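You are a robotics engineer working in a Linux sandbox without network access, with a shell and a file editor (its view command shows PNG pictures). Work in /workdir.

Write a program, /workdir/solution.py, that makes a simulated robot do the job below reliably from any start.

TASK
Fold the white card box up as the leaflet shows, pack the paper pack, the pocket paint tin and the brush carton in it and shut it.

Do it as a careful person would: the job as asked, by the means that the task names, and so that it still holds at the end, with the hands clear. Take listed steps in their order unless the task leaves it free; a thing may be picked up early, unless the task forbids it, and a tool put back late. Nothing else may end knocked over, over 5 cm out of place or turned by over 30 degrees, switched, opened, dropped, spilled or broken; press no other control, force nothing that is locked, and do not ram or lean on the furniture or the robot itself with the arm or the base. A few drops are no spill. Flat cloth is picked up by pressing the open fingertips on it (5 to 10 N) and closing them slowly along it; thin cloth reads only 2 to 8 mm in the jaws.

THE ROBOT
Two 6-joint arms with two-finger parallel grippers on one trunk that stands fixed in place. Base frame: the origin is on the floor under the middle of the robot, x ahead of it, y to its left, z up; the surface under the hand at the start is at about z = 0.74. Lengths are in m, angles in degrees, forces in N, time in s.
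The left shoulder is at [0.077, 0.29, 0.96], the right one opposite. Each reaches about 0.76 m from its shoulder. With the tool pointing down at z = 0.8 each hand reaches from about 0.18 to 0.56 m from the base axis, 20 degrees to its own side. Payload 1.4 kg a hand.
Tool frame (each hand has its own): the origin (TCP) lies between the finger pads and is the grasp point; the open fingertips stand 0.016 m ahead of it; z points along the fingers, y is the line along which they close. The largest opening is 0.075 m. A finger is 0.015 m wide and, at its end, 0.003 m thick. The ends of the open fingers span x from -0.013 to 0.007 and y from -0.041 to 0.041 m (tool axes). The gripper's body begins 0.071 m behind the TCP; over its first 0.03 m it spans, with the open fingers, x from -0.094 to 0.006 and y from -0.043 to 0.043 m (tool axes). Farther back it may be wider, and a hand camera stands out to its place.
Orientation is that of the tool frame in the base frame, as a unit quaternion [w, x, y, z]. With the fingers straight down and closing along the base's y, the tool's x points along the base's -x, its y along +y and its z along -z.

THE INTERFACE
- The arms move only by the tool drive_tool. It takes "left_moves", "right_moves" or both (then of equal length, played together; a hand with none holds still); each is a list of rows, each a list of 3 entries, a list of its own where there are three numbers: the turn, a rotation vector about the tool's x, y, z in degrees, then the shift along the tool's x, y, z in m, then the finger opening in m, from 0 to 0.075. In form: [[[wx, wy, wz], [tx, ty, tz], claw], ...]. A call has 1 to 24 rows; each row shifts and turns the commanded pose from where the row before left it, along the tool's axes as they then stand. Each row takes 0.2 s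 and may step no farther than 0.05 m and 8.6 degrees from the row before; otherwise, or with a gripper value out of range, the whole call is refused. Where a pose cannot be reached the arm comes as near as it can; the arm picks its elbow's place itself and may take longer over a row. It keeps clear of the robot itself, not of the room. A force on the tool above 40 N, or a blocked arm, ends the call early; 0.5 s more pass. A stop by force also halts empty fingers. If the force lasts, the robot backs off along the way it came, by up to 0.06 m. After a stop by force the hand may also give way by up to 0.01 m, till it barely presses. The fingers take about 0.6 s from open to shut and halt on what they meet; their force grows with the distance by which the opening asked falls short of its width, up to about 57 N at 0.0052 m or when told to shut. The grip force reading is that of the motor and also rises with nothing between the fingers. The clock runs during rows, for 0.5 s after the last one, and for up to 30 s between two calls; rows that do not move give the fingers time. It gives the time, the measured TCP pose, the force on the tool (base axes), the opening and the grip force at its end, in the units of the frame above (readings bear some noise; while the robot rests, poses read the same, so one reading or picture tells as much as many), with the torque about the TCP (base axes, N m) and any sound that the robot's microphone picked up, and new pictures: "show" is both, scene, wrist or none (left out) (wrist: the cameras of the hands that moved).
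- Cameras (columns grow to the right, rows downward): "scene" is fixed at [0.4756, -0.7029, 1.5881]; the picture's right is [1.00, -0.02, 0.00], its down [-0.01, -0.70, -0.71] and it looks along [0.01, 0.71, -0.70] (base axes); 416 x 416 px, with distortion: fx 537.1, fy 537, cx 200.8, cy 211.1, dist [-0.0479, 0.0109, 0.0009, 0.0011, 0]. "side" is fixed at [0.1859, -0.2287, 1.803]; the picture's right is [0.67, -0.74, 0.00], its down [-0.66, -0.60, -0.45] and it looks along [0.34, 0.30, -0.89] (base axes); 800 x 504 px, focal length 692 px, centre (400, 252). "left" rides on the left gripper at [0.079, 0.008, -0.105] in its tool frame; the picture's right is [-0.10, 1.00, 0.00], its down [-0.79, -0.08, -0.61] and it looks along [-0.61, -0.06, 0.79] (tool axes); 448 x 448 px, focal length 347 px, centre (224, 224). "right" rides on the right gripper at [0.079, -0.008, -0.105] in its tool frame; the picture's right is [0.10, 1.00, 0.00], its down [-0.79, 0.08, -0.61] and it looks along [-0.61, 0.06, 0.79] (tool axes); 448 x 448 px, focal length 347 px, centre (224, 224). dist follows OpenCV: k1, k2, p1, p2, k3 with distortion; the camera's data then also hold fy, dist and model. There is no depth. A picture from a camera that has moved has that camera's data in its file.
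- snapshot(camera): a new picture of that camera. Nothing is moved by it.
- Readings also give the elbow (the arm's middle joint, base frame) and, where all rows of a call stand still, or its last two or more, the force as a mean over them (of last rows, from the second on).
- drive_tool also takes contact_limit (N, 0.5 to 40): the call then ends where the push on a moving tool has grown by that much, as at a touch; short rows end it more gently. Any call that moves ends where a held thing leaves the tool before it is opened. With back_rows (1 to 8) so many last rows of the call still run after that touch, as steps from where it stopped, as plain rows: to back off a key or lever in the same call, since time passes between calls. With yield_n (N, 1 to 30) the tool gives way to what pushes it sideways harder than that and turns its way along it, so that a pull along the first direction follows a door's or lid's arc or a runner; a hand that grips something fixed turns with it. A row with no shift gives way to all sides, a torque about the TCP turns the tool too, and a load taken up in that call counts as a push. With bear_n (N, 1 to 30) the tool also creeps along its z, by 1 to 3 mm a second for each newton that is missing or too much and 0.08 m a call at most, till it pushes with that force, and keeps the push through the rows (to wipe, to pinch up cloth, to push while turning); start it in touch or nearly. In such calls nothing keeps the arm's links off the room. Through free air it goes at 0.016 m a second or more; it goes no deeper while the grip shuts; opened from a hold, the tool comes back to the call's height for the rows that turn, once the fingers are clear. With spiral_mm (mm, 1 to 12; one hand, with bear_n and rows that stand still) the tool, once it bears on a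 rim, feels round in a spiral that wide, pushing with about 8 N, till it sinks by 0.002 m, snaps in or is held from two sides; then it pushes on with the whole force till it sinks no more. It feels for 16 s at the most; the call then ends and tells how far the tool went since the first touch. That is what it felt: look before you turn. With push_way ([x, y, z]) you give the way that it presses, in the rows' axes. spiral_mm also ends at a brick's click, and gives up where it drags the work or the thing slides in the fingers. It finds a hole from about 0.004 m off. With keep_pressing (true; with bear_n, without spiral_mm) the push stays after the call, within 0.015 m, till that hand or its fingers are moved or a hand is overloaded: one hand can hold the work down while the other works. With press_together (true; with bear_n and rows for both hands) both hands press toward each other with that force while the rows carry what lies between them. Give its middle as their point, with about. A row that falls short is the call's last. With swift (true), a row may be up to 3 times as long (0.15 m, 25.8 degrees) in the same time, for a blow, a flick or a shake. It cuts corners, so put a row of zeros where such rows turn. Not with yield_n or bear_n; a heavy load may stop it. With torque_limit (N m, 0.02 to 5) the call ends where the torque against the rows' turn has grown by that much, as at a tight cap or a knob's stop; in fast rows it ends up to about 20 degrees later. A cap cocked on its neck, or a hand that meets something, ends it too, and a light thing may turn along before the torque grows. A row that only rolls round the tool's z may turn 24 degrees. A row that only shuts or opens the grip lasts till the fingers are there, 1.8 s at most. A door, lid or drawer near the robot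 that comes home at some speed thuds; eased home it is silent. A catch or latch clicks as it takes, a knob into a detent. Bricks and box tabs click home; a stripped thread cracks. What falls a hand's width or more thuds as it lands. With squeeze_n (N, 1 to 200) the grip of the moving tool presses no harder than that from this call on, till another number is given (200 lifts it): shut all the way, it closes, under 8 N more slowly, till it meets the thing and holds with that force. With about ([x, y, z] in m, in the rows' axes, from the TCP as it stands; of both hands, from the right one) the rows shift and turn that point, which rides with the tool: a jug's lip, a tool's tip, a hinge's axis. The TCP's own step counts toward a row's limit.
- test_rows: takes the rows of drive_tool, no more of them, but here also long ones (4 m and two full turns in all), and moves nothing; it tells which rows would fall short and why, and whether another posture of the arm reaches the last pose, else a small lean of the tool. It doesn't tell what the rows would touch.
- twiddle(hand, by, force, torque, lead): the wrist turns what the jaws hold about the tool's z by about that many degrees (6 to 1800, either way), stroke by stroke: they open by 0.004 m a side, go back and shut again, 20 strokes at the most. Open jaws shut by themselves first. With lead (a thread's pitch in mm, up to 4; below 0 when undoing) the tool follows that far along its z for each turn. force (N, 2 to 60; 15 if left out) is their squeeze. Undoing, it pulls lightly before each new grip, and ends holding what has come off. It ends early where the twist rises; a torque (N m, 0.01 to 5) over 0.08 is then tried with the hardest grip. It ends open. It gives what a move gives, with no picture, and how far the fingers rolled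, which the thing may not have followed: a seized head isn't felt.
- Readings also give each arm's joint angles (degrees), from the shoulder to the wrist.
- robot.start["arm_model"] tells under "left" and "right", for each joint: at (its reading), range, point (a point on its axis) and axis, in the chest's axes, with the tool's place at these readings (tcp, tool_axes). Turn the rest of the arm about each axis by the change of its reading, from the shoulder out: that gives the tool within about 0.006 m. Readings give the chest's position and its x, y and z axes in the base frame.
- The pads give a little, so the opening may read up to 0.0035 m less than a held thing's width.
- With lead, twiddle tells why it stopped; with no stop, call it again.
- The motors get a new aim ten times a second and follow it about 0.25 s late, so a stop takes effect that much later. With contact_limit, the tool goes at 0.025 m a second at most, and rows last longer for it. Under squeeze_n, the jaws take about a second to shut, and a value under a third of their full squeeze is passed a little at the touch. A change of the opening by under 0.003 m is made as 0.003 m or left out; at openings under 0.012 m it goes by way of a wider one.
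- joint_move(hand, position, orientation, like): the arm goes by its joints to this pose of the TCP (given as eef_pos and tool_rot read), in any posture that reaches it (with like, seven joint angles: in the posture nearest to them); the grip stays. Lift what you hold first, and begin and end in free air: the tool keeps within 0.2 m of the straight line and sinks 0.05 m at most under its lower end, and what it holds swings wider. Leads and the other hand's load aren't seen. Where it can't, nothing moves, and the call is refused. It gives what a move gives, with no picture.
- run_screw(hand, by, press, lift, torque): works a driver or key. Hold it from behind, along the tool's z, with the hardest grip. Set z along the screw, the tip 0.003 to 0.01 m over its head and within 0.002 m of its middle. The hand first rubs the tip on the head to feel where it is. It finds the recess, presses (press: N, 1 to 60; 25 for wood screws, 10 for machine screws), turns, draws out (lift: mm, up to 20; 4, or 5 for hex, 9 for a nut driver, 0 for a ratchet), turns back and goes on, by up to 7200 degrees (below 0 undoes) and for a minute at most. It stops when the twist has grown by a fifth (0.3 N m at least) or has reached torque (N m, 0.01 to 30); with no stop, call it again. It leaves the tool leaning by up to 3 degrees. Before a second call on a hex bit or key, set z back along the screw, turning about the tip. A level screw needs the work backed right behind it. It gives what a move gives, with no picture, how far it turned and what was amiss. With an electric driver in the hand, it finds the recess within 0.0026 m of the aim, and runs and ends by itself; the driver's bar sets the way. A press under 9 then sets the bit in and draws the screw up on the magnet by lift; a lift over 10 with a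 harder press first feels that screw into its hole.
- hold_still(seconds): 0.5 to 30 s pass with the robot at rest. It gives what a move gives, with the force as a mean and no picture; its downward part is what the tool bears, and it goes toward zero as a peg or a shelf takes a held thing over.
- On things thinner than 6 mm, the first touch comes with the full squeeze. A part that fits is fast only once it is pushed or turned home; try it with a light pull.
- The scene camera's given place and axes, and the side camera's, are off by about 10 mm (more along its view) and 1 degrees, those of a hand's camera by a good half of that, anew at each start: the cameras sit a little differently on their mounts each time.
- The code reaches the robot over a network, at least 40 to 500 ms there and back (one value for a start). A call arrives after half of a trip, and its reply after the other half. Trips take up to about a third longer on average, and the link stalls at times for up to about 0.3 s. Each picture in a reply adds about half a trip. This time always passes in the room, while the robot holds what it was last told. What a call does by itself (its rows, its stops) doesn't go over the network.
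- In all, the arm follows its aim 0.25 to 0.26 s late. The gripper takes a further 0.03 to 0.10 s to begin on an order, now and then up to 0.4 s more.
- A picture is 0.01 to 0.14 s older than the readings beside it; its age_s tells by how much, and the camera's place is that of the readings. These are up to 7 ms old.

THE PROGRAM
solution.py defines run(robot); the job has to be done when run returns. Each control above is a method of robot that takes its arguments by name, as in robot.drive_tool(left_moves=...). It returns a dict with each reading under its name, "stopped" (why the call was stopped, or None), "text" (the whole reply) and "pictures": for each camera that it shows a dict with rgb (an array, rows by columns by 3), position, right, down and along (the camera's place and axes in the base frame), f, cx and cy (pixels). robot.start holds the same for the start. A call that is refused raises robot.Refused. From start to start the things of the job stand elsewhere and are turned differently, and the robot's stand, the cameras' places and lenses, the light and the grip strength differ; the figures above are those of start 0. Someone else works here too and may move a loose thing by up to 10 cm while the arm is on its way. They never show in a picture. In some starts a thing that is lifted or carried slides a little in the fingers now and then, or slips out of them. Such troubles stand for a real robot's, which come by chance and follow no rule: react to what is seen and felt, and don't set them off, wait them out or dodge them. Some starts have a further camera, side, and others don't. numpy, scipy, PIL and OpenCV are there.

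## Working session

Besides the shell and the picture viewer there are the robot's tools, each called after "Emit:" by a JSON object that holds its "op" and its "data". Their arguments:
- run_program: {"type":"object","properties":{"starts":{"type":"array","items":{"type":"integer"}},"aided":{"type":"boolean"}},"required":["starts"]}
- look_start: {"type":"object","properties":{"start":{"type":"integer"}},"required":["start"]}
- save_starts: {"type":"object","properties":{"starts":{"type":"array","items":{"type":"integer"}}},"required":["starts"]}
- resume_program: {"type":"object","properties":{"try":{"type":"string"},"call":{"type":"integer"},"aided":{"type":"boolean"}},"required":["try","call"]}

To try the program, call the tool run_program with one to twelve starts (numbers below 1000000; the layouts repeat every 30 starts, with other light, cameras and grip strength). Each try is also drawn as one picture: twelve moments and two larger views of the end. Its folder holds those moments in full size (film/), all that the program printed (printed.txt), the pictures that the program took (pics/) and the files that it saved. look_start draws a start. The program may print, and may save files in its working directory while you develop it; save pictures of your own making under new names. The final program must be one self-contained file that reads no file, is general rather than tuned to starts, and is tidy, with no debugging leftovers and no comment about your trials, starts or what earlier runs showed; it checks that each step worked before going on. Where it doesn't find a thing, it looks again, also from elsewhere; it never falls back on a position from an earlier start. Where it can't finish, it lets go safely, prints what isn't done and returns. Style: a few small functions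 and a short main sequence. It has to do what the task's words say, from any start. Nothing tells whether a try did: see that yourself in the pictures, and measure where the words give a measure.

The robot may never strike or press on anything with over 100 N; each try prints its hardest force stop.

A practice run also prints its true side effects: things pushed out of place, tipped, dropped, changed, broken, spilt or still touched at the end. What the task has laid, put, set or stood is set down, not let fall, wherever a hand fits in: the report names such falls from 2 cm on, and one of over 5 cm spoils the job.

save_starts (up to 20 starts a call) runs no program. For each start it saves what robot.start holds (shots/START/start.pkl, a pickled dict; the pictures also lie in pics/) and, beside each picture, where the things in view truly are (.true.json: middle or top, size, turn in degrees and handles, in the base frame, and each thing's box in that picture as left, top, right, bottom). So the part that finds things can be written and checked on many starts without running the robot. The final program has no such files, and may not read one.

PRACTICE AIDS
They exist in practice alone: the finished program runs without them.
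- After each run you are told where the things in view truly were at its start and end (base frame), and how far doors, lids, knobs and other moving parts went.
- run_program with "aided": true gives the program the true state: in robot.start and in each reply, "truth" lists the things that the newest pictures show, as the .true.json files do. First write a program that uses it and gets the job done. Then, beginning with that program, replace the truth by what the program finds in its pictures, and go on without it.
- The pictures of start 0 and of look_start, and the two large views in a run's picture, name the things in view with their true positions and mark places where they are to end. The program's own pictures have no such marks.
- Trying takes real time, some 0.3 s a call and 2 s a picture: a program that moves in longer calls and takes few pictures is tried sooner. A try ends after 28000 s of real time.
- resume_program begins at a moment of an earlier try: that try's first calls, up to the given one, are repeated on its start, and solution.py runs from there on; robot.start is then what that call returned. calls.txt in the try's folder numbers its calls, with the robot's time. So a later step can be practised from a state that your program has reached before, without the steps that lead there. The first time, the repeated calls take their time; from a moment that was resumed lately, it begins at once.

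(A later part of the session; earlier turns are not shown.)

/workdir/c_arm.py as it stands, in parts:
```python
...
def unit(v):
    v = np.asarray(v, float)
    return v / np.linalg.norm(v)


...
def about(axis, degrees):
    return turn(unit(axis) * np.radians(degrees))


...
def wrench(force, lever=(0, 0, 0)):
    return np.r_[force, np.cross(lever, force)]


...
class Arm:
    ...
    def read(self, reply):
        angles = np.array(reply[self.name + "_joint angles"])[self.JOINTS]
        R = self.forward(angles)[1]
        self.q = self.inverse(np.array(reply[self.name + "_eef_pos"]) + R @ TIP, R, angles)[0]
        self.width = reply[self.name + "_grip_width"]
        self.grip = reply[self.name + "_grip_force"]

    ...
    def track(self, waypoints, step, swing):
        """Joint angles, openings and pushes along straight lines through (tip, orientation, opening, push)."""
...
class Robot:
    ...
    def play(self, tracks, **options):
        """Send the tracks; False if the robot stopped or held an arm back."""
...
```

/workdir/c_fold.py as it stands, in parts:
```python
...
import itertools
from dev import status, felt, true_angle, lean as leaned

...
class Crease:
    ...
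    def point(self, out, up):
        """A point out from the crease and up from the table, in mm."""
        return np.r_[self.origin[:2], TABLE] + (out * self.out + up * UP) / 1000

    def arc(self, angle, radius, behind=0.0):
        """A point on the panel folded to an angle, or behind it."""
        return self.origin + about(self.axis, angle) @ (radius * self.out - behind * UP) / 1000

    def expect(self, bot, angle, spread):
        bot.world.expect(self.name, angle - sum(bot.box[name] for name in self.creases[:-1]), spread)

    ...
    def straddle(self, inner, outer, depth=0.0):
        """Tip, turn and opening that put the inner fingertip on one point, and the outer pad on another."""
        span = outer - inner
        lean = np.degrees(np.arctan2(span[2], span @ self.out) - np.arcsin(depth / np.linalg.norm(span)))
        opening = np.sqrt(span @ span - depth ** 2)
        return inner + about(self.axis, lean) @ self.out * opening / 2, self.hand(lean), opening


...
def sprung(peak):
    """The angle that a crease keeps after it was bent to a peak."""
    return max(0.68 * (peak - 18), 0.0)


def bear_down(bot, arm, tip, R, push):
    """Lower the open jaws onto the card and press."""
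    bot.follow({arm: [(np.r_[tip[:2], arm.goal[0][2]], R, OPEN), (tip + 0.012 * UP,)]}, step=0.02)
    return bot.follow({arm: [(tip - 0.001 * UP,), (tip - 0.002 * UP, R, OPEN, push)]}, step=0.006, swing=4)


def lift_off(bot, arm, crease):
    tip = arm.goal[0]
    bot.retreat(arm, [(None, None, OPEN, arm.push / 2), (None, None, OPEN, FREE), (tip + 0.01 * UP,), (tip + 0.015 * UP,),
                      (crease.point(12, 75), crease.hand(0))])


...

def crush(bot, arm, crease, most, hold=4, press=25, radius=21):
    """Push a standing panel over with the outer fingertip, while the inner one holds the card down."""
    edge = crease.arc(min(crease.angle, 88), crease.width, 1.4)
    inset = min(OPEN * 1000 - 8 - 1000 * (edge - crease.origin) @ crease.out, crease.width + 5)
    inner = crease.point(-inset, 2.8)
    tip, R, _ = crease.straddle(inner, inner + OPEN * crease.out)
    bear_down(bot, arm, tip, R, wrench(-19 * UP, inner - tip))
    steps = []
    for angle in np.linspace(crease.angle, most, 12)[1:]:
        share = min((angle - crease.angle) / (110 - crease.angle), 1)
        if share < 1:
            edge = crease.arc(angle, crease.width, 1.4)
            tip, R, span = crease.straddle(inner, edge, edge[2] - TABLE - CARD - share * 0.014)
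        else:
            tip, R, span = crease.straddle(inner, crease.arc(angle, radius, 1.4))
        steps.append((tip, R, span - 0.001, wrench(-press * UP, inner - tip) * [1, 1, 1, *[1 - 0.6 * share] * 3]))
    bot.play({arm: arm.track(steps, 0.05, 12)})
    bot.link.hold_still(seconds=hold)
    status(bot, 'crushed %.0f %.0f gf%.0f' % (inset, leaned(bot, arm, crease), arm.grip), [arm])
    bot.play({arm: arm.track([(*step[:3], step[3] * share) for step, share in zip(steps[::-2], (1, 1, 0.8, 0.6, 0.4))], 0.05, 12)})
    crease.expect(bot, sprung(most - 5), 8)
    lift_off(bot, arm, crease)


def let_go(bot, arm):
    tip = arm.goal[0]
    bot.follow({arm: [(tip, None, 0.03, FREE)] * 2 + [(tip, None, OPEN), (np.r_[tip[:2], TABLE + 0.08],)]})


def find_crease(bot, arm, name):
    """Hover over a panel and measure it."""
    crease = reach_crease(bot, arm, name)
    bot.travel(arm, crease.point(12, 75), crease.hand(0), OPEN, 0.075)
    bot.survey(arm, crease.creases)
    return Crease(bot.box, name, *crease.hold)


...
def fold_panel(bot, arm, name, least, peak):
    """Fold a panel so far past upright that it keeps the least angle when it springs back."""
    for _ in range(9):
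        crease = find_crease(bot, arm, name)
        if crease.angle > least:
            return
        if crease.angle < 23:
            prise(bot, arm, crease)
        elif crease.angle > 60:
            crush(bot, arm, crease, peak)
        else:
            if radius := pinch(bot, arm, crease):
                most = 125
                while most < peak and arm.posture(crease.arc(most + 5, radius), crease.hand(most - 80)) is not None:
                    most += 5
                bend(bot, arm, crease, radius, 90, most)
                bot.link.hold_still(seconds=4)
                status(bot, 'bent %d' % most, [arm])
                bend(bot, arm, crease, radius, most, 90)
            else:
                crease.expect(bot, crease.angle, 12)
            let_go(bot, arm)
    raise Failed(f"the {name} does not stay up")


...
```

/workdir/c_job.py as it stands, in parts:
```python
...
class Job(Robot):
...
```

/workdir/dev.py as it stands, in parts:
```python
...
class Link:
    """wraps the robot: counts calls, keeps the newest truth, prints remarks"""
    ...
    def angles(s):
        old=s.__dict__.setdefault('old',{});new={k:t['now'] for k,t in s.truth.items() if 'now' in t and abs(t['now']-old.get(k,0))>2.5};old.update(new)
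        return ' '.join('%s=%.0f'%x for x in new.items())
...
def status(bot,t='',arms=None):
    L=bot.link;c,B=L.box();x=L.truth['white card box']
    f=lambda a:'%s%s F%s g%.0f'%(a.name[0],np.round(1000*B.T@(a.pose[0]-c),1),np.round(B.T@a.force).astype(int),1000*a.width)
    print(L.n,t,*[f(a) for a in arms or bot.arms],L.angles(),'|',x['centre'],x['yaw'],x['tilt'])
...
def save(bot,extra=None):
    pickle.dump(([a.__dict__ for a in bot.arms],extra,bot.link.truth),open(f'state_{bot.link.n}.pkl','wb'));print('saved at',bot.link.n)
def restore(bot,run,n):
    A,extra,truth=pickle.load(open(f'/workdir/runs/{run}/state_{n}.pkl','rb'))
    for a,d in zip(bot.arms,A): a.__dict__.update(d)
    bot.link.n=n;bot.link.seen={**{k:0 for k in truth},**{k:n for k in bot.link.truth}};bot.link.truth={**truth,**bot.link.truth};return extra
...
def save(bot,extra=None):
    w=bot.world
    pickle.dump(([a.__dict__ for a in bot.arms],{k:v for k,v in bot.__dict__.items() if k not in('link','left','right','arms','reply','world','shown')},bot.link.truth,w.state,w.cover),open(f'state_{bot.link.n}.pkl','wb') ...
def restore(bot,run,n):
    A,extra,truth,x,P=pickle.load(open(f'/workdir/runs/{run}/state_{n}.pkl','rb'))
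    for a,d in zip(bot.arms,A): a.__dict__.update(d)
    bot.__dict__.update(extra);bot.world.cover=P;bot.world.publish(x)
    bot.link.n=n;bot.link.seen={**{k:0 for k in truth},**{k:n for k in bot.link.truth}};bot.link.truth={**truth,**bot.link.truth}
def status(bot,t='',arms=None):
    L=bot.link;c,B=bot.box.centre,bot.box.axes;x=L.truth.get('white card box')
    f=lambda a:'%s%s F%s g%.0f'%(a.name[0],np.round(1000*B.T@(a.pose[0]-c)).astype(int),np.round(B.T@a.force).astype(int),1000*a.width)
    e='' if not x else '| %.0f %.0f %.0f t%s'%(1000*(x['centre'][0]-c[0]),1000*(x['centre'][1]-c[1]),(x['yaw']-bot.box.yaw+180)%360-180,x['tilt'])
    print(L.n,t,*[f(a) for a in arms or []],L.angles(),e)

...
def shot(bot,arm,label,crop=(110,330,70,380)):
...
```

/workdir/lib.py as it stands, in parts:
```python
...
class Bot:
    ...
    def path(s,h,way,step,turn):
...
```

```bash
cd /workdir && grep -h -E "crushed|bent" runs/03[3-9]*/printed.txt runs/040*/printed.txt | cut -c1-150 | tail -14; cat > solution.py <<'E'
import sys; sys.path.insert(0,'/workdir')
from c_roll import *
from dev import *
def run(robot):
    bot=Job(Link(robot));L,R=bot.arms;w=bot.world
    restore(bot,'039_start18',149);bot.link.angles()
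    c=find_crease(bot,L,'right side')
    crush(bot,L,c,160,radius=30)
    print({k:t['now'] for k,t in bot.link.truth.items() if 'now' in t})
    c=find_crease(bot,L,'right side');shot(bot,L,'')
E
sed -i "s/    status(bot, 'crushed %.0f %.0f gf%.0f' % (inset, leaned(bot, arm, crease), arm.grip), \[arm\])/&; shot(bot, arm, 'crushed')/; s/^from dev import status, felt/from dev import shot, status, felt/" c_fold.py
```

```text
66 crushed 31 41 gf0 l(-71,33,5)F(3,0,-17)g18 L=130 LB=-1 LF=-1 R=1 | 10 0 -0 t0
144 crushed 48 17 gf5 l(50,32,3)F(0,0,-26)g32 L=45 LW=23? inner=21 R=138 RB=-8 flap=28? RF=-8 RW=20 | 18 -1 -0 t0
158 bent 135 l(-69,30,12)F(0,0,1)g2 L=134 | 26 -2 -1 t0
171 bent 130 l(-64,215,17)F(-2,-0,-1)g2 LW=129 | 22 -0 -1 t0
180 crushed 46 16 gf0 l(-52,216,7)F(0,-0,-26)g28 LW=152 | 17 -1 -0 t0
202 bent 140 l(64,216,24)F(-3,-2,2)g3 RW=140 | 14 2 -2 t0
211 crushed 46 17 gf0 l(40,207,-0)F(0,1,-23)g28 RW=153 | 17 -1 -0 t0
224 bent 165 l(27,242,70)F(5,6,-9)g10 lid=18 flap=141 RW=85 | 12 -0 -4 t17
233 crushed 46 12 gf0 l(-3,236,4)F(-1,1,-28)g25 lid=2 flap=166 | 18 -0 -1 t0
```

Emit:
{"op": "resume_program", "data": {"try": "039_start18", "call": 149, "aided": true}}

```text
start 18: the program ran to its end; ended at 364 s after 14 calls; force stops 0; side effects: none; picture: runs/052_start18/film.png
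truly, at the start (base frame, m): white card box middle [0.425, 0.082, 0.741], turned 0.0 degrees; paper pack middle [0.293, -0.107, 0.748], turned 147.0 degrees; white card box inside top [0.425, 0.083, 0.743], turned 0.0 degrees; pocket paint tin middle [0.311, -0.221, 0.749], turned -162.0 degrees; brush carton middle [0.585, -0.137, 0.748], turned -134.0 degrees; white card box left side middle [0.313, 0.081, 0.741], turned to 0.0 degrees (shut 90.0, open 0.0); white card box left back ear middle [0.313, 0.182, 0.741], turned to 0.0 degrees (shut 90.0, open 0.0); white card box left front ear middle [0.313, -0.021, 0.741], turned to -0.0 degrees (shut 90.0, open 0.0); white card box back wall middle [0.424, 0.183, 0.741], turned to -0.0 degrees (shut 90.0, open 0.0); white card box front wall middle [0.425, -0.02, 0.741], turned to -0.0 degrees (shut 90.0, open 0.0); white card box wall top middle [0.425, -0.049, 0.741], turned to -0.0 degrees (shut 90.0, open 0.0); white card box left lid wing middle [0.323, 0.283, 0.741], turned to 0.0 degrees (shut 90.0, open 0.0); white card box inner wall middle [0.425, -0.077, 0.741], turned to -0.0 degrees (shut 90.0, open 0.0); white card box lid middle [0.424, 0.28, 0.741], turned to 0.0 degrees (shut 90.0, open 0.0); white card box right side middle [0.536, 0.082, 0.741], turned to 0.0 degrees (shut 90.0, open 0.0); white card box right back ear middle [0.536, 0.183, 0.741], turned to 0.0 degrees (shut 90.0, open 0.0)
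truly, at the end (base frame, m): white card box middle [0.382, 0.195, 0.742], turned -2.0 degrees; paper pack middle [0.293, -0.107, 0.748], turned 147.0 degrees; white card box inside top [0.382, 0.197, 0.743], turned -2.0 degrees; pocket paint tin middle [0.311, -0.221, 0.749], turned -162.0 degrees; brush carton middle [0.585, -0.137, 0.748], turned -134.0 degrees; white card box right side middle [0.472, 0.192, 0.766], turned to 83.0 degrees (shut 90.0, open 0.0); white card box right back ear middle [0.475, 0.293, 0.766], turned to 0.4 degrees (shut 90.0, open 0.0); white card box right front ear middle [0.468, 0.089, 0.766], turned to 0.0 degrees (shut 90.0, open 0.0); white card box back wall middle [0.386, 0.297, 0.742], turned to 0.0 degrees (shut 90.0, open 0.0); white card box front wall middle [0.379, 0.093, 0.742], turned to 0.1 degrees (shut 90.0, open 0.0); white card box right lid wing middle [0.49, 0.392, 0.747], turned to 17.2 degrees (shut 90.0, open 0.0); white card box wall top middle [0.378, 0.065, 0.742], turned to 2.7 degrees (shut 90.0, open 0.0); white card box lid middle [0.39, 0.393, 0.742], turned to -0.0 degrees (shut 90.0, open 0.0); white card box left side middle [0.278, 0.199, 0.759], turned to 44.9 degrees (shut 90.0, open 0.0); white card box inner wall middle [0.377, 0.038, 0.75], turned to 15.8 degrees (shut 90.0, open 0.0); white card box left back ear middle [0.282, 0.3, 0.759], turned to 0.0 degrees (shut 90.0, open 0.0)
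truly, parts that move: white card box left side turns from 90 (shut) to 0 (open) degrees: 0 at the start, 0 to 44.9 on the way, 44.9 at the end; white card box left back ear turns from 90 (shut) to 0 (open) degrees: 0 at the start, 0 to 0 on the way, 0 at the end; white card box left front ear turns from 90 (shut) to 0 (open) degrees: -0 at the start, -0 to -0 on the way, -0 at the end; white card box back wall turns from 90 (shut) to 0 (open) degrees: -0 at the start, -0 to 0.1 on the way, 0 at the end; white card box front wall turns from 90 (shut) to 0 (open) degrees: -0 at the start, -0 to 0.1 on the way, 0.1 at the end; white card box wall top turns from 90 (shut) to 0 (open) degrees: -0 at the start, -0 to 2.7 on the way, 2.7 at the end; white card box left lid wing turns from 90 (shut) to 0 (open) degrees: 0 at the start, 0 to 0 on the way, 0 at the end; white card box inner wall turns from 90 (shut) to 0 (open) degrees: -0 at the start, -0 to 15.8 on the way, 15.8 at the end
152 see R 78/82 at 376 197 -1 
156 crushed 55 21 gf4 l(47,31,4)F(-0,0,-26)g29 R=140 RB=-12 RF=-12 | 16 -2 -1 t0
{'L': 44.9, 'LB': 0.0, 'LF': 0.0, 'back': 0.0, 'front': 0.1, 'top': 2.7, 'LW': 22.7, 'inner': 15.8, 'lid': -0.0, 'R': 83.0, 'RB': 0.4, 'flap': 28.1, 'RF': 0.0, 'RW': 17.2}
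162 see R 86/83 at 365 196 -2
```

```bash
cd /workdir && python - <<'E'
s=open('c_fold.py').read()
a=s.index('def crush');b=s.index('def let_go')
s=s[:a]+'''def crush(bot, arm, crease, most, hold=3, press=25):
    """Push a standing panel over with the outer finger, while the inner fingertip holds the card down."""
    radius = 0.6 * crease.width
    depth = (crease.width - radius) / 1000
    inner = crease.point(-crease.width - 3, 2.8)
    steps = []
    for angle in np.linspace(crease.angle, most, 12):
        by_edge = crease.straddle(inner, crease.arc(angle, crease.width, 1.4), depth)
        tip, R, span = by_edge if angle < 122 else crease.straddle(inner, crease.arc(angle, radius, 1.4))
        outer = 2 * tip - inner
        load = np.interp(angle, [crease.angle, 100, 150], [0, 5, 11]) * (about(crease.axis, angle) @ UP)
        steps.append((tip, R, span - 0.001, wrench(-press * UP - load, inner - tip) + wrench(load, outer - tip)))
    R = steps[0][1]
    tip = inner + OPEN / 2 * unit(steps[0][0] - inner)
    bear_down(bot, arm, tip, R, wrench(-19 * UP, inner - tip))
    bot.play({arm: arm.track(steps, 0.05, 12)})
    bot.link.hold_still(seconds=hold)
    status(bot, 'crushed %.0f gf%.0f' % (leaned(bot, arm, crease), arm.grip), [arm])
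    bot.play({arm: arm.track([(*step[:3], step[3] * share) for step, share in zip(steps[::-2], (1, 1, 0.8, 0.6, 0.4))], 0.05, 12)})
    crease.expect(bot, sprung(most - 5), 8)
    lift_off(bot, arm, crease)


'''+s[b:]
open('c_fold.py','w').write(s)
E
cat > solution.py <<'E'
import sys; sys.path.insert(0,'/workdir')
from c_roll import *
from dev import *
def run(robot):
    bot=Job(Link(robot));L,R=bot.arms;w=bot.world
    restore(bot,'039_start18',149);bot.link.angles()
    c=find_crease(bot,L,'right side')
    crush(bot,L,c,155)
    fold_panel(bot,L,'left side',85,155)
    fold_panel(bot,L,'left wing',86,155)
    fold_panel(bot,L,'right wing',86,155)
    fold_panel(bot,L,'flap',94,165)
    save(bot)
E
sed -i 's/while most < peak and arm.posture/while most < 130 and arm.posture/; s/most = 125$/most = 120/; s/bot.link.hold_still(seconds=4)\n                status(bot, .bent/X/' c_fold.py
```

```text
(no output)
```

Emit:
{"op": "resume_program", "data": {"try": "039_start18", "call": 149, "aided": true}}

```text
start 18: the program crashed; ended at 523 s after 92 calls; force stops 0; side effects: none; picture: runs/053_start18/film.png
truly, at the start (base frame, m): white card box middle [0.425, 0.082, 0.741], turned 0.0 degrees; paper pack middle [0.293, -0.107, 0.748], turned 147.0 degrees; white card box inside top [0.425, 0.083, 0.743], turned 0.0 degrees; pocket paint tin middle [0.311, -0.221, 0.749], turned -162.0 degrees; brush carton middle [0.585, -0.137, 0.748], turned -134.0 degrees; white card box left side middle [0.313, 0.081, 0.741], turned to 0.0 degrees (shut 90.0, open 0.0); white card box left back ear middle [0.313, 0.182, 0.741], turned to 0.0 degrees (shut 90.0, open 0.0); white card box left front ear middle [0.313, -0.021, 0.741],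 turned to -0.0 degrees (shut 90.0, open 0.0); white card box back wall middle [0.424, 0.183, 0.741], turned to -0.0 degrees (shut 90.0, open 0.0); white card box front wall middle [0.425, -0.02, 0.741], turned to -0.0 degrees (shut 90.0, open 0.0); white card box wall top middle [0.425, -0.049, 0.741], turned to -0.0 degrees (shut 90.0, open 0.0); white card box left lid wing middle [0.323, 0.283, 0.741], turned to 0.0 degrees (shut 90.0, open 0.0); white card box inner wall middle [0.425, -0.077, 0.741], turned to -0.0 degrees (shut 90.0, open 0.0); white card box lid middle [0.424, 0.28, 0.741], turned to 0.0 degrees (shut 90.0, open 0.0); white card box right side middle [0.536, 0.082, 0.741], turned to 0.0 degrees (shut 90.0, open 0.0); white card box right back ear middle [0.536, 0.183, 0.741], turned to 0.0 degrees (shut 90.0, open 0.0)
truly, at the end (base frame, m): white card box middle [0.392, 0.2, 0.742], turned -2.0 degrees; paper pack middle [0.293, -0.107, 0.748], turned 147.0 degrees; white card box inside top [0.392, 0.202, 0.743], turned -2.0 degrees; pocket paint tin middle [0.311, -0.221, 0.749], turned -162.0 degrees; brush carton middle [0.585, -0.137, 0.748], turned -134.0 degrees; white card box left side middle [0.302, 0.203, 0.766], turned to 83.2 degrees (shut 90.0, open 0.0); white card box left back ear middle [0.305, 0.304, 0.766], turned to 0.2 degrees (shut 90.0, open 0.0); white card box left front ear middle [0.3, 0.1, 0.766], turned to 0.2 degrees (shut 90.0, open 0.0); white card box back wall middle [0.395, 0.302, 0.742], turned to 0.0 degrees (shut 90.0, open 0.0); white card box left lid wing middle [0.3, 0.404, 0.752], turned to 33.3 degrees (shut 90.0, open 0.0); white card box front wall middle [0.389, 0.099, 0.742], turned to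 0.0 degrees (shut 90.0, open 0.0); white card box right side middle [0.481, 0.198, 0.766], turned to 83.0 degrees (shut 90.0, open 0.0); white card box wall top middle [0.388, 0.07, 0.742], turned to 2.7 degrees (shut 90.0, open 0.0); white card box right back ear middle [0.484, 0.299, 0.766], turned to 0.5 degrees (shut 90.0, open 0.0); white card box lid middle [0.397, 0.398, 0.742], turned to -0.0 degrees (shut 90.0, open 0.0); white card box inner wall middle [0.387, 0.044, 0.75], turned to 15.8 degrees (shut 90.0, open 0.0)
truly, parts that move: white card box left side turns from 90 (shut) to 0 (open) degrees: 0 at the start, 0 to 139.7 on the way, 83.2 at the end; white card box left back ear turns from 90 (shut) to 0 (open) degrees: 0 at the start, -10.6 to 0.4 on the way, 0.2 at the end; white card box left front ear turns from 90 (shut) to 0 (open) degrees: -0 at the start, -10.7 to 0.2 on the way, 0.2 at the end; white card box back wall turns from 90 (shut) to 0 (open) degrees: -0 at the start, -0.2 to 0.1 on the way, 0 at the end; white card box front wall turns from 90 (shut) to 0 (open) degrees: -0 at the start, -0 to 0.1 on the way, 0 at the end; white card box wall top turns from 90 (shut) to 0 (open) degrees: -0 at the start, -0 to 2.7 on the way, 2.7 at the end; white card box left lid wing turns from 90 (shut) to 0 (open) degrees: 0 at the start, 0 to 33.4 on the way, 33.3 at the end; white card box inner wall turns from 90 (shut) to 0 (open) degrees: -0 at the start, -0 to 15.8 on the way, 15.8 at the end
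152 see R 78/82 at 376 197 -1 
156 crushed 25 gf4 l(46,32,5)F(-0,-0,-26)g29 R=141 RB=-13 RF=-13 | 18 -1 -1 t0
162 see L 45/45 at 374 197 -1 
165 pinched 30 gf39 l(-85,29,22)F(-0,0,1)g2 L=86 LW=33 R=83 RB=0 RF=0 | 18 -4 -1 t3
167 bent 130 l(-70,31,12)F(0,0,2)g2 L=128 | 27 -3 -1 t0
172 see L 73/74 at 373 200 -1 [0.  0.8 1.  0.8]
176 crushed 27 gf4 l(-56,31,10)F(-1,-0,-26)g28 L=138 LB=-7 LF=-7 | 17 -1 -1 t0
181 see L 77/80 at 373 200 -1 [0.  0.8 0.7 0.8]
185 crushed 27 gf4 l(-55,30,10)F(-0,0,-25)g29 LB=-10 LF=-10 | 16 -1 -1 t0
190 see L 83/83 at 372 200 -1 [0.  0.8 0.9 0.8]
194 crushed 27 gf4 l(-55,31,10)F(-0,0,-26)g29  | 17 -1 -1 t0
199 see L 83/83 at 373 201 -1 [0.  0.8 0.8 0.8]
203 crushed 27 gf4 l(-55,30,10)F(-0,0,-26)g29  | 16 -1 -1 t0
208 see L 83/83 at 373 201 -1 [0.  0.8 0.8 0.8]
212 crushed 27 gf4 l(-55,31,10)F(-0,-0,-26)g29  | 17 -1 -1 t0
217 see L 83/83 at 373 201 -1 [0.  0.8 0.7 0.8]
221 crushed 27 gf5 l(-55,30,10)F(-0,0,-25)g29  | 17 -1 -1 t0
226 see L 83/83 at 374 201 -1 [0.  0.8 0.8 0.8]
230 crushed 27 gf4 l(-55,30,10)F(-0,0,-25)g29  | 17 -1 -1 t0
235 see L 83/83 at 374 201 -1 [0.  0.8 0.9 0.8]
239 crushed 27 gf5 l(-56,31,10)F(-0,0,-25)g29  | 17 -1 -1 t0
Traceback (most recent call last):
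  File "solution.py", line 9, in run
    fold_panel(bot,L,'left side',85,155)
    ~~~~~~~~~~^^^^^^^^^^^^^^^^^^^^^^^^^^
  File "/workdir/c_fold.py", line 210, in fold_panel
    raise Failed(f"the {name} does not stay up")
c_arm.Failed: the left side does not stay up
```

```bash
cd /workdir; ls; wc -l c_*.py dev.py solution.py; cat c_arm.py
```

```text
__pycache__
apex.py
armfit.py
c_arm.py
c_box.py
c_fold.py
c_job.py
c_roll.py
c_see.py
dev.py
fits.pkl
flat.py
lay.pkl
lib.py
mont.py
pics
refine.py
runs
shots
solution.py
start0
t2.py
t_find.py
t_fric.py
t_guard.py
t_lay.py
t_plan.py
t_plan2.py
t_plan3.py
t_reach.py
t_scan.py
t_top.py
v
  315 c_arm.py
  133 c_box.py
  272 c_fold.py
   92 c_job.py
   80 c_roll.py
  291 c_see.py
  117 dev.py
   13 solution.py
 1313 total
import re

import cv2
import numpy as np
from scipy.ndimage import map_coordinates
from scipy.spatial.transform import Rotation

TABLE = 0.74
OPEN = 0.075
TIP = np.array([0.002, 0.0, 0.016])      # middle of the fingertips in the tool frame
UP = np.array([0.0, 0.0, 1.0])
FREE = np.zeros(6)                       # force and torque of a hand that pushes on nothing


class Failed(Exception):
    """A step could not be completed."""


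# ---------------------------------------------------------------- geometry

def unit(v):
    v = np.asarray(v, float)
    return v / np.linalg.norm(v)


def turn(rotvec):
    return cv2.Rodrigues(np.asarray(rotvec, float))[0]


def rotvec(R):
    return Rotation.from_matrix(R).as_rotvec()


def about(axis, degrees):
    return turn(unit(axis) * np.radians(degrees))


def yaw(degrees):
    return about(UP, degrees)


def squared(R):
    u, _, vt = np.linalg.svd(np.asarray(R, float))
    return u @ vt


def wrap(degrees):
    return (degrees + 180.0) % 360.0 - 180.0


def cross(a, b):
    return a[..., [1, 2, 0]] * b[..., [2, 0, 1]] - a[..., [2, 0, 1]] * b[..., [1, 2, 0]]


def wrench(force, lever=(0, 0, 0)):
    return np.r_[force, np.cross(lever, force)]


def tool(blade, lean=0.0, toward=0.0):
    """Fingers down with their slanted edge toward azimuth blade, tips then leaned toward an azimuth."""
    a = np.radians(toward)
    return about([np.sin(a), -np.cos(a), 0], lean) @ yaw(blade) @ np.diag([-1.0, 1.0, -1.0])


# ---------------------------------------------------------------- arms

class Arm:
    """Kinematics of one arm, with the errors of its joint readings and its friction."""

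    JOINTS = [0, 1, 3, 4, 5, 6]
    LAG = np.array([0.33, 0.45, 0.8, 0.55, 0.65, 0.58])       # deg by which a moving joint trails
    DRAG = 0.085                                              # more of that at the shoulder, per N m
    STIFFNESS = np.array([80, 80, 80, 10, 10, 10.0])          # N m per rad
    # joint zeros and their drift with posture (deg), sag (deg per N m), camera turn (deg) and shift (mm)
    SPREAD = np.array([1.2, 1.5, 1.5, 2.0, 2.0, 1.5, 0.12, 0.12, 0.15, 0.25, 0.25, 0.25,
                       0.12, 0.2, 0.5, 0.6, 0.6, 0.6, 4.5, 4.5, 4.5])

    def __init__(self, start, name):
        model, chest = start["arm_model"][name], np.array(start["chest position"])
        self.name = name
        self.zero = np.array(model["at"])[self.JOINTS]
        self.low, self.high = np.array(model["range"])[self.JOINTS].T
        self.low[2] = 22.0                   # a stretched elbow moves in jerks
        self.points = np.array(model["point"])[self.JOINTS] + chest
        self.axes = np.array([unit(model["axis"][j]) for j in self.JOINTS])
        self.home = squared(np.array(model["tool_axes"]).T)
        self.home_tip = np.array(model["tcp"]) + chest + self.home @ TIP
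        self.error = np.zeros(len(self.SPREAD))
        self.q = self.zero.copy()
        self.read(start)
        self.command = self.forward(self.q)[:2]
        self.aim = self.q.copy()
        self.heading = np.zeros(6)
        self.opening = min(self.width, OPEN)
        self.push = FREE

    def forward(self, q):
        R, t, points, axes = np.eye(3), np.zeros(3), [], []
        for point, axis, angle in zip(self.points, self.axes, np.radians(q - self.zero)):
            points.append(R @ point + t)
            axes.append(R @ axis)
            step = turn(axis * angle)
            t, R = R @ (point - step @ point) + t, R @ step
        return R @ self.home_tip + t, R @ self.home, np.array(points), np.array(axes)

    def inverse(self, tip, R, q):
        """Joint angles for a fingertip pose, and by how much they miss it."""
        for _ in range(50):
            p, S, points, axes = self.forward(q)
            miss = np.r_[tip - p, 0.2 * rotvec(R @ S.T)]
            if np.abs(miss).max() < 2e-5:
                break
            J = np.r_[cross(axes, p - points).T, 0.2 * axes.T]
            step = np.degrees(np.linalg.solve(J.T @ J + 2e-5 * np.eye(6), J.T @ miss))
            moved = np.clip(q + step * min(1.0, 25 / np.abs(step).max()), self.low, self.high)
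            if np.abs(moved - q).max() < 1e-3:
                break
            q = moved
        return q, np.linalg.norm(miss)

    def load(self, q):
        """Gravity torque on the shoulder, elbow and wrist."""
        _, R, points, axes = self.forward(q)
        masses = [(1.2, (points[1] + points[2]) / 2), (0.9, (points[2] + points[3]) / 2),
                  (0.45, points[4]), (1.0, points[5] + 0.05 * R[:, 2])]
        return np.array([sum(axes[j] @ cross(c - points[j], -9.8 * m * UP) for m, c in masses[j - 1:])
                         for j in (1, 2, 3)])

    def bend(self, load, error=None):
        """True minus read joint angles."""
        error = self.error if error is None else error
        return error[:6] + error[6:12] + np.r_[0, error[12:15] * load, 0, 0]

    def true_pose(self, q):
        return self.forward(q + self.bend(self.load(q)))[:2]

    def limbs(self):
        """Balls (x, y, z, radius) that cover the arm."""
        tip, R, points, _ = self.forward(self.q + self.bend(self.load(self.q)))
        hand = [tip + R @ p for p in ([0, 0, -0.13], [0.08, 0, -0.12], [-0.065, 0, -0.1], [0, 0, -0.015])]
        rods = [(points[1], points[2], 0.05), (points[2], points[3], 0.05), (points[3], points[4], 0.055),
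                (points[4], hand[0], 0.05), (hand[0], hand[1], 0.035), (hand[0], hand[2], 0.05),
                (hand[2], hand[3], 0.012 + self.width / 2)]
        return np.array([[*p, radius] for a, b, radius in rods for p in np.linspace(a, b, 6)])

    def hull(self, q):
        """Balls (x, y, z, radius) that the other arm has to keep out of."""
        tip, R, points, axes = self.forward(q)
        body, wrist = tip + R @ [-0.046, 0, -0.12], tip + R @ [-0.046, 0, -0.182]
        shoulder, elbow, cuff = (points[j] + axes[j] * ((wrist - points[j]) @ axes[j]) for j in (1, 2, 3))
        rods = [(tip, tip + R @ [-0.03, 0, -0.08], 0.02), (body, wrist, 0.047), (wrist, cuff, 0.045),
                (wrist - 0.04 * axes[4], wrist + 0.04 * axes[4], 0.045), (cuff, elbow, 0.047), (elbow, shoulder, 0.045),
                (body, tip + R @ [0.095, 0, -0.115], 0.02)]
        return np.array([[*p, radius] for a, b, radius in rods for p in np.linspace(a, b, 7)])

    def solve(self, tip, R, near):
        q, miss = self.inverse(tip, R, near + self.error[:6])
        return q - self.bend(self.load(q)), miss

    def posture(self, tip, R):
        """Joint angles for a fingertip pose, found afresh, or None if it is out of reach."""
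        out = tip - 0.2 * R[:, 2] - self.points[0]
        seed = np.array([np.degrees(np.arctan2(out[1], out[0])) * self.axes[0, 2], 45, 90, 45, 90, 0.0])
        S = self.forward(seed)[1]
        seed[5] = np.clip(np.degrees(rotvec(S.T @ R) @ S.T @ self.forward(seed)[3][5]), -110, 110)
        q, miss = self.solve(tip, R, seed)
        return q if miss < 0.0005 and np.all((q > self.low + 2) & (q < self.high - 2)) else None

    def read(self, reply):
        angles = np.array(reply[self.name + "_joint angles"])[self.JOINTS]
        R = self.forward(angles)[1]
        self.q = self.inverse(np.array(reply[self.name + "_eef_pos"]) + R @ TIP, R, angles)[0]
        self.width = reply[self.name + "_grip_width"]
        self.grip = reply[self.name + "_grip_force"]

    @property
    def pose(self):
        return self.true_pose(self.q)

    @property
    def goal(self):
        return self.true_pose(self.aim)

    def track(self, waypoints, step, swing):
        """Joint angles, openings and pushes along straight lines through (tip, orientation, opening, push)."""
        (p, R), opening, push, q, out = self.goal, self.opening, self.push, self.aim, []
        for waypoint in waypoints:
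            p1, R1, opening, push1 = (old if new is None else new for old, new in
                                      zip((p, R, opening, push), (*waypoint, None, None, None)))
            twist = rotvec(R.T @ R1)
            degrees = np.degrees(np.linalg.norm(twist)) + np.linalg.norm(self.give(q) @ (push1 - push))
            count = max(1, int(np.ceil(max(np.linalg.norm(p1 - p) / step, degrees / swing) - 1e-3)))
            for share in np.arange(1, count + 1) / count:
                q, miss = self.solve(p + (p1 - p) * share, R @ turn(twist * share), q)
                if miss > 0.004:
                    print('    unreachable', self.name, np.round(q), round(miss, 4))
                out.append((q, opening, push + (push1 - push) * share))
            p, R, push = p1, R1, np.array(push1, float)
        return out

    def give(self, q):
        """Degrees that each joint gives per unit of force and torque that the fingertips exert."""
        tip, _, points, axes = self.forward(q)
        return np.degrees(np.c_[cross(axes, tip - points), axes] / self.STIFFNESS[:, None])

    def compliance(self):
        """Metres that the fingertips give per newton."""
        tip, _, points, axes = self.forward(self.q)
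        levers = cross(axes, tip - points)
        return levers.T @ (levers / self.STIFFNESS[:, None])

    def row(self, q, opening, push):
        """The next row toward joint angles q; each joint is led by its friction lag and by what it gives."""
        self.heading = np.where(np.abs(q - self.aim) > 0.04, np.sign(q - self.aim), self.heading)
        lag = self.LAG + [0, self.DRAG * abs(self.load(q)[0]), 0, 0, 0, 0]
        self.sent = np.clip(q + lag * self.heading + self.give(q) @ push, self.low + 0.3, self.high - 0.3)
        p1, R1 = self.forward(self.sent)[:2]
        p, R = self.command
        twist, shift = np.degrees(rotvec(R.T @ R1)), R.T @ (p1 - R1 @ TIP - p + R @ TIP)
        twist *= min(1.0, 8.5 / (np.linalg.norm(twist) + 1e-9))
        shift *= min(1.0, 0.049 / (np.linalg.norm(shift) + 1e-9))
        R1 = R @ turn(np.radians(twist))
        self.command = (p - R @ TIP + R @ shift + R1 @ TIP, R1)
        self.aim, self.opening, self.push = q, float(np.clip(opening, 0.0, OPEN)), push
        return [twist.tolist(), shift.tolist(), self.opening]


def clearance(a, b):
    """The gap between two sets of balls."""
    return np.min(np.linalg.norm(a[:, None, :3] - b[:, :3], axis=2) - a[:, None, 3] - b[:, 3])


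def eased(q0, track):
    """The track with its last rows slowed down, so that the arm does not overshoot."""
    q1 = track[-1][0]
    q0 = track[-2][0] if len(track) > 1 else q0
    size = np.abs(q1 - q0).max()
    shares = [0.6, 0.9] if size > 2.0 else [0.75] if size > 0.8 else []
    return track[:-1] + [(q0 + share * (q1 - q0), *track[-1][1:]) for share in shares] + track[-1:]


class Robot:
    """Both arms, moved by the true poses of their fingertips."""

    def __init__(self, link):
        self.link = link
        self.left, self.right = Arm(link.start, "left"), Arm(link.start, "right")
        self.arms = (self.left, self.right)
        self.reply = link.start

    def take(self, reply):
        self.reply = reply
        for arm in self.arms:
            arm.read(reply)

    def play(self, tracks, **options):
        """Send the tracks; False if the robot stopped or held an arm back."""
        count = max(map(len, tracks.values()))
        for first in range(0, count, 24):
            rows = {arm.name + "_moves": [arm.row(*track[min(k, len(track) - 1)])
                                          for k in range(first, min(first + 24, count))]
                    for arm, track in tracks.items()}
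            self.take(self.link.drive_tool(**rows, **options))
            if self.reply["stopped"] or "out of reach" in self.reply["text"]:
                for arm in tracks:
                    arm.command, arm.aim = arm.forward(arm.q)[:2], arm.q
                    arm.heading, arm.push = np.zeros(6), FREE
                return False
        return True

    def follow(self, paths, step=0.03, swing=6.0, **options):
        return self.play({arm: eased(arm.aim, arm.track(path, step, swing)) for arm, path in paths.items()}, **options)

    def move(self, arm, tip=None, R=None, opening=None, push=None, **options):
        return self.follow({arm: [(tip, R, opening, push)]}, **options)

    def guide(self, arm, path, spare=(3, 8), near=0.003, tries=3):
        """Follow a path pose by pose, adding some force (across, upright) while the fingertips lag behind."""
        extra, limit = np.zeros(3), np.array(spare)[[0, 0, 1]]
        for tip, R, opening, push in path:
            for _ in range(tries):
                if not self.move(arm, tip, R, opening, push + wrench(extra), step=0.008, swing=4):
                    return False
                miss = tip - arm.pose[0]
                extra = np.clip(extra + 0.6 * np.linalg.solve(arm.compliance(), miss), -limit, limit)
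                if np.linalg.norm(miss) < near:
                    break
            self.trace(arm, miss, extra)
        return np.linalg.norm(miss) < 2 * near

    def trace(self, arm, miss, extra):
        from dev import status
        status(self, 'miss %.0f %.0f' % (1000 * miss[1], 1000 * miss[2]), [arm])

    def retreat(self, arm, path):
        """Follow a path out of contact, going on with its last pose if the robot stops."""
        for _ in range(4):
            if self.follow({arm: path}, squeeze_n=200):
                return
            path = [(arm.goal[0] + 0.015 * UP, None, path[0][2]), path[-1]]
        raise Failed(f"the {arm.name} hand does not come free")

    def swing(self, arm, q, opening=None):
        """Go straight through the joint angles, in free air."""
        path = np.linspace(arm.aim, q, 12)
        poses = [arm.forward(step)[:2] for step in path]
        count = 1 + int(11 * max(max(np.linalg.norm(b[0] - a[0]) / 0.04, np.linalg.norm(rotvec(a[1].T @ b[1])) / 0.125)
                                 for a, b in zip(poses, poses[1:])))
        opening = arm.opening if opening is None else opening
        steps = np.linspace(arm.aim, q, count + 1)[1:]
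        if not self.play({arm: eased(arm.aim, [(step, opening, FREE) for step in steps])}):
            return False
        miss = np.clip(arm.pose[0] - arm.goal[0], -0.004, 0.004)
        arm.command = arm.command[0] + 0.25 * miss, arm.command[1]
        return True
```

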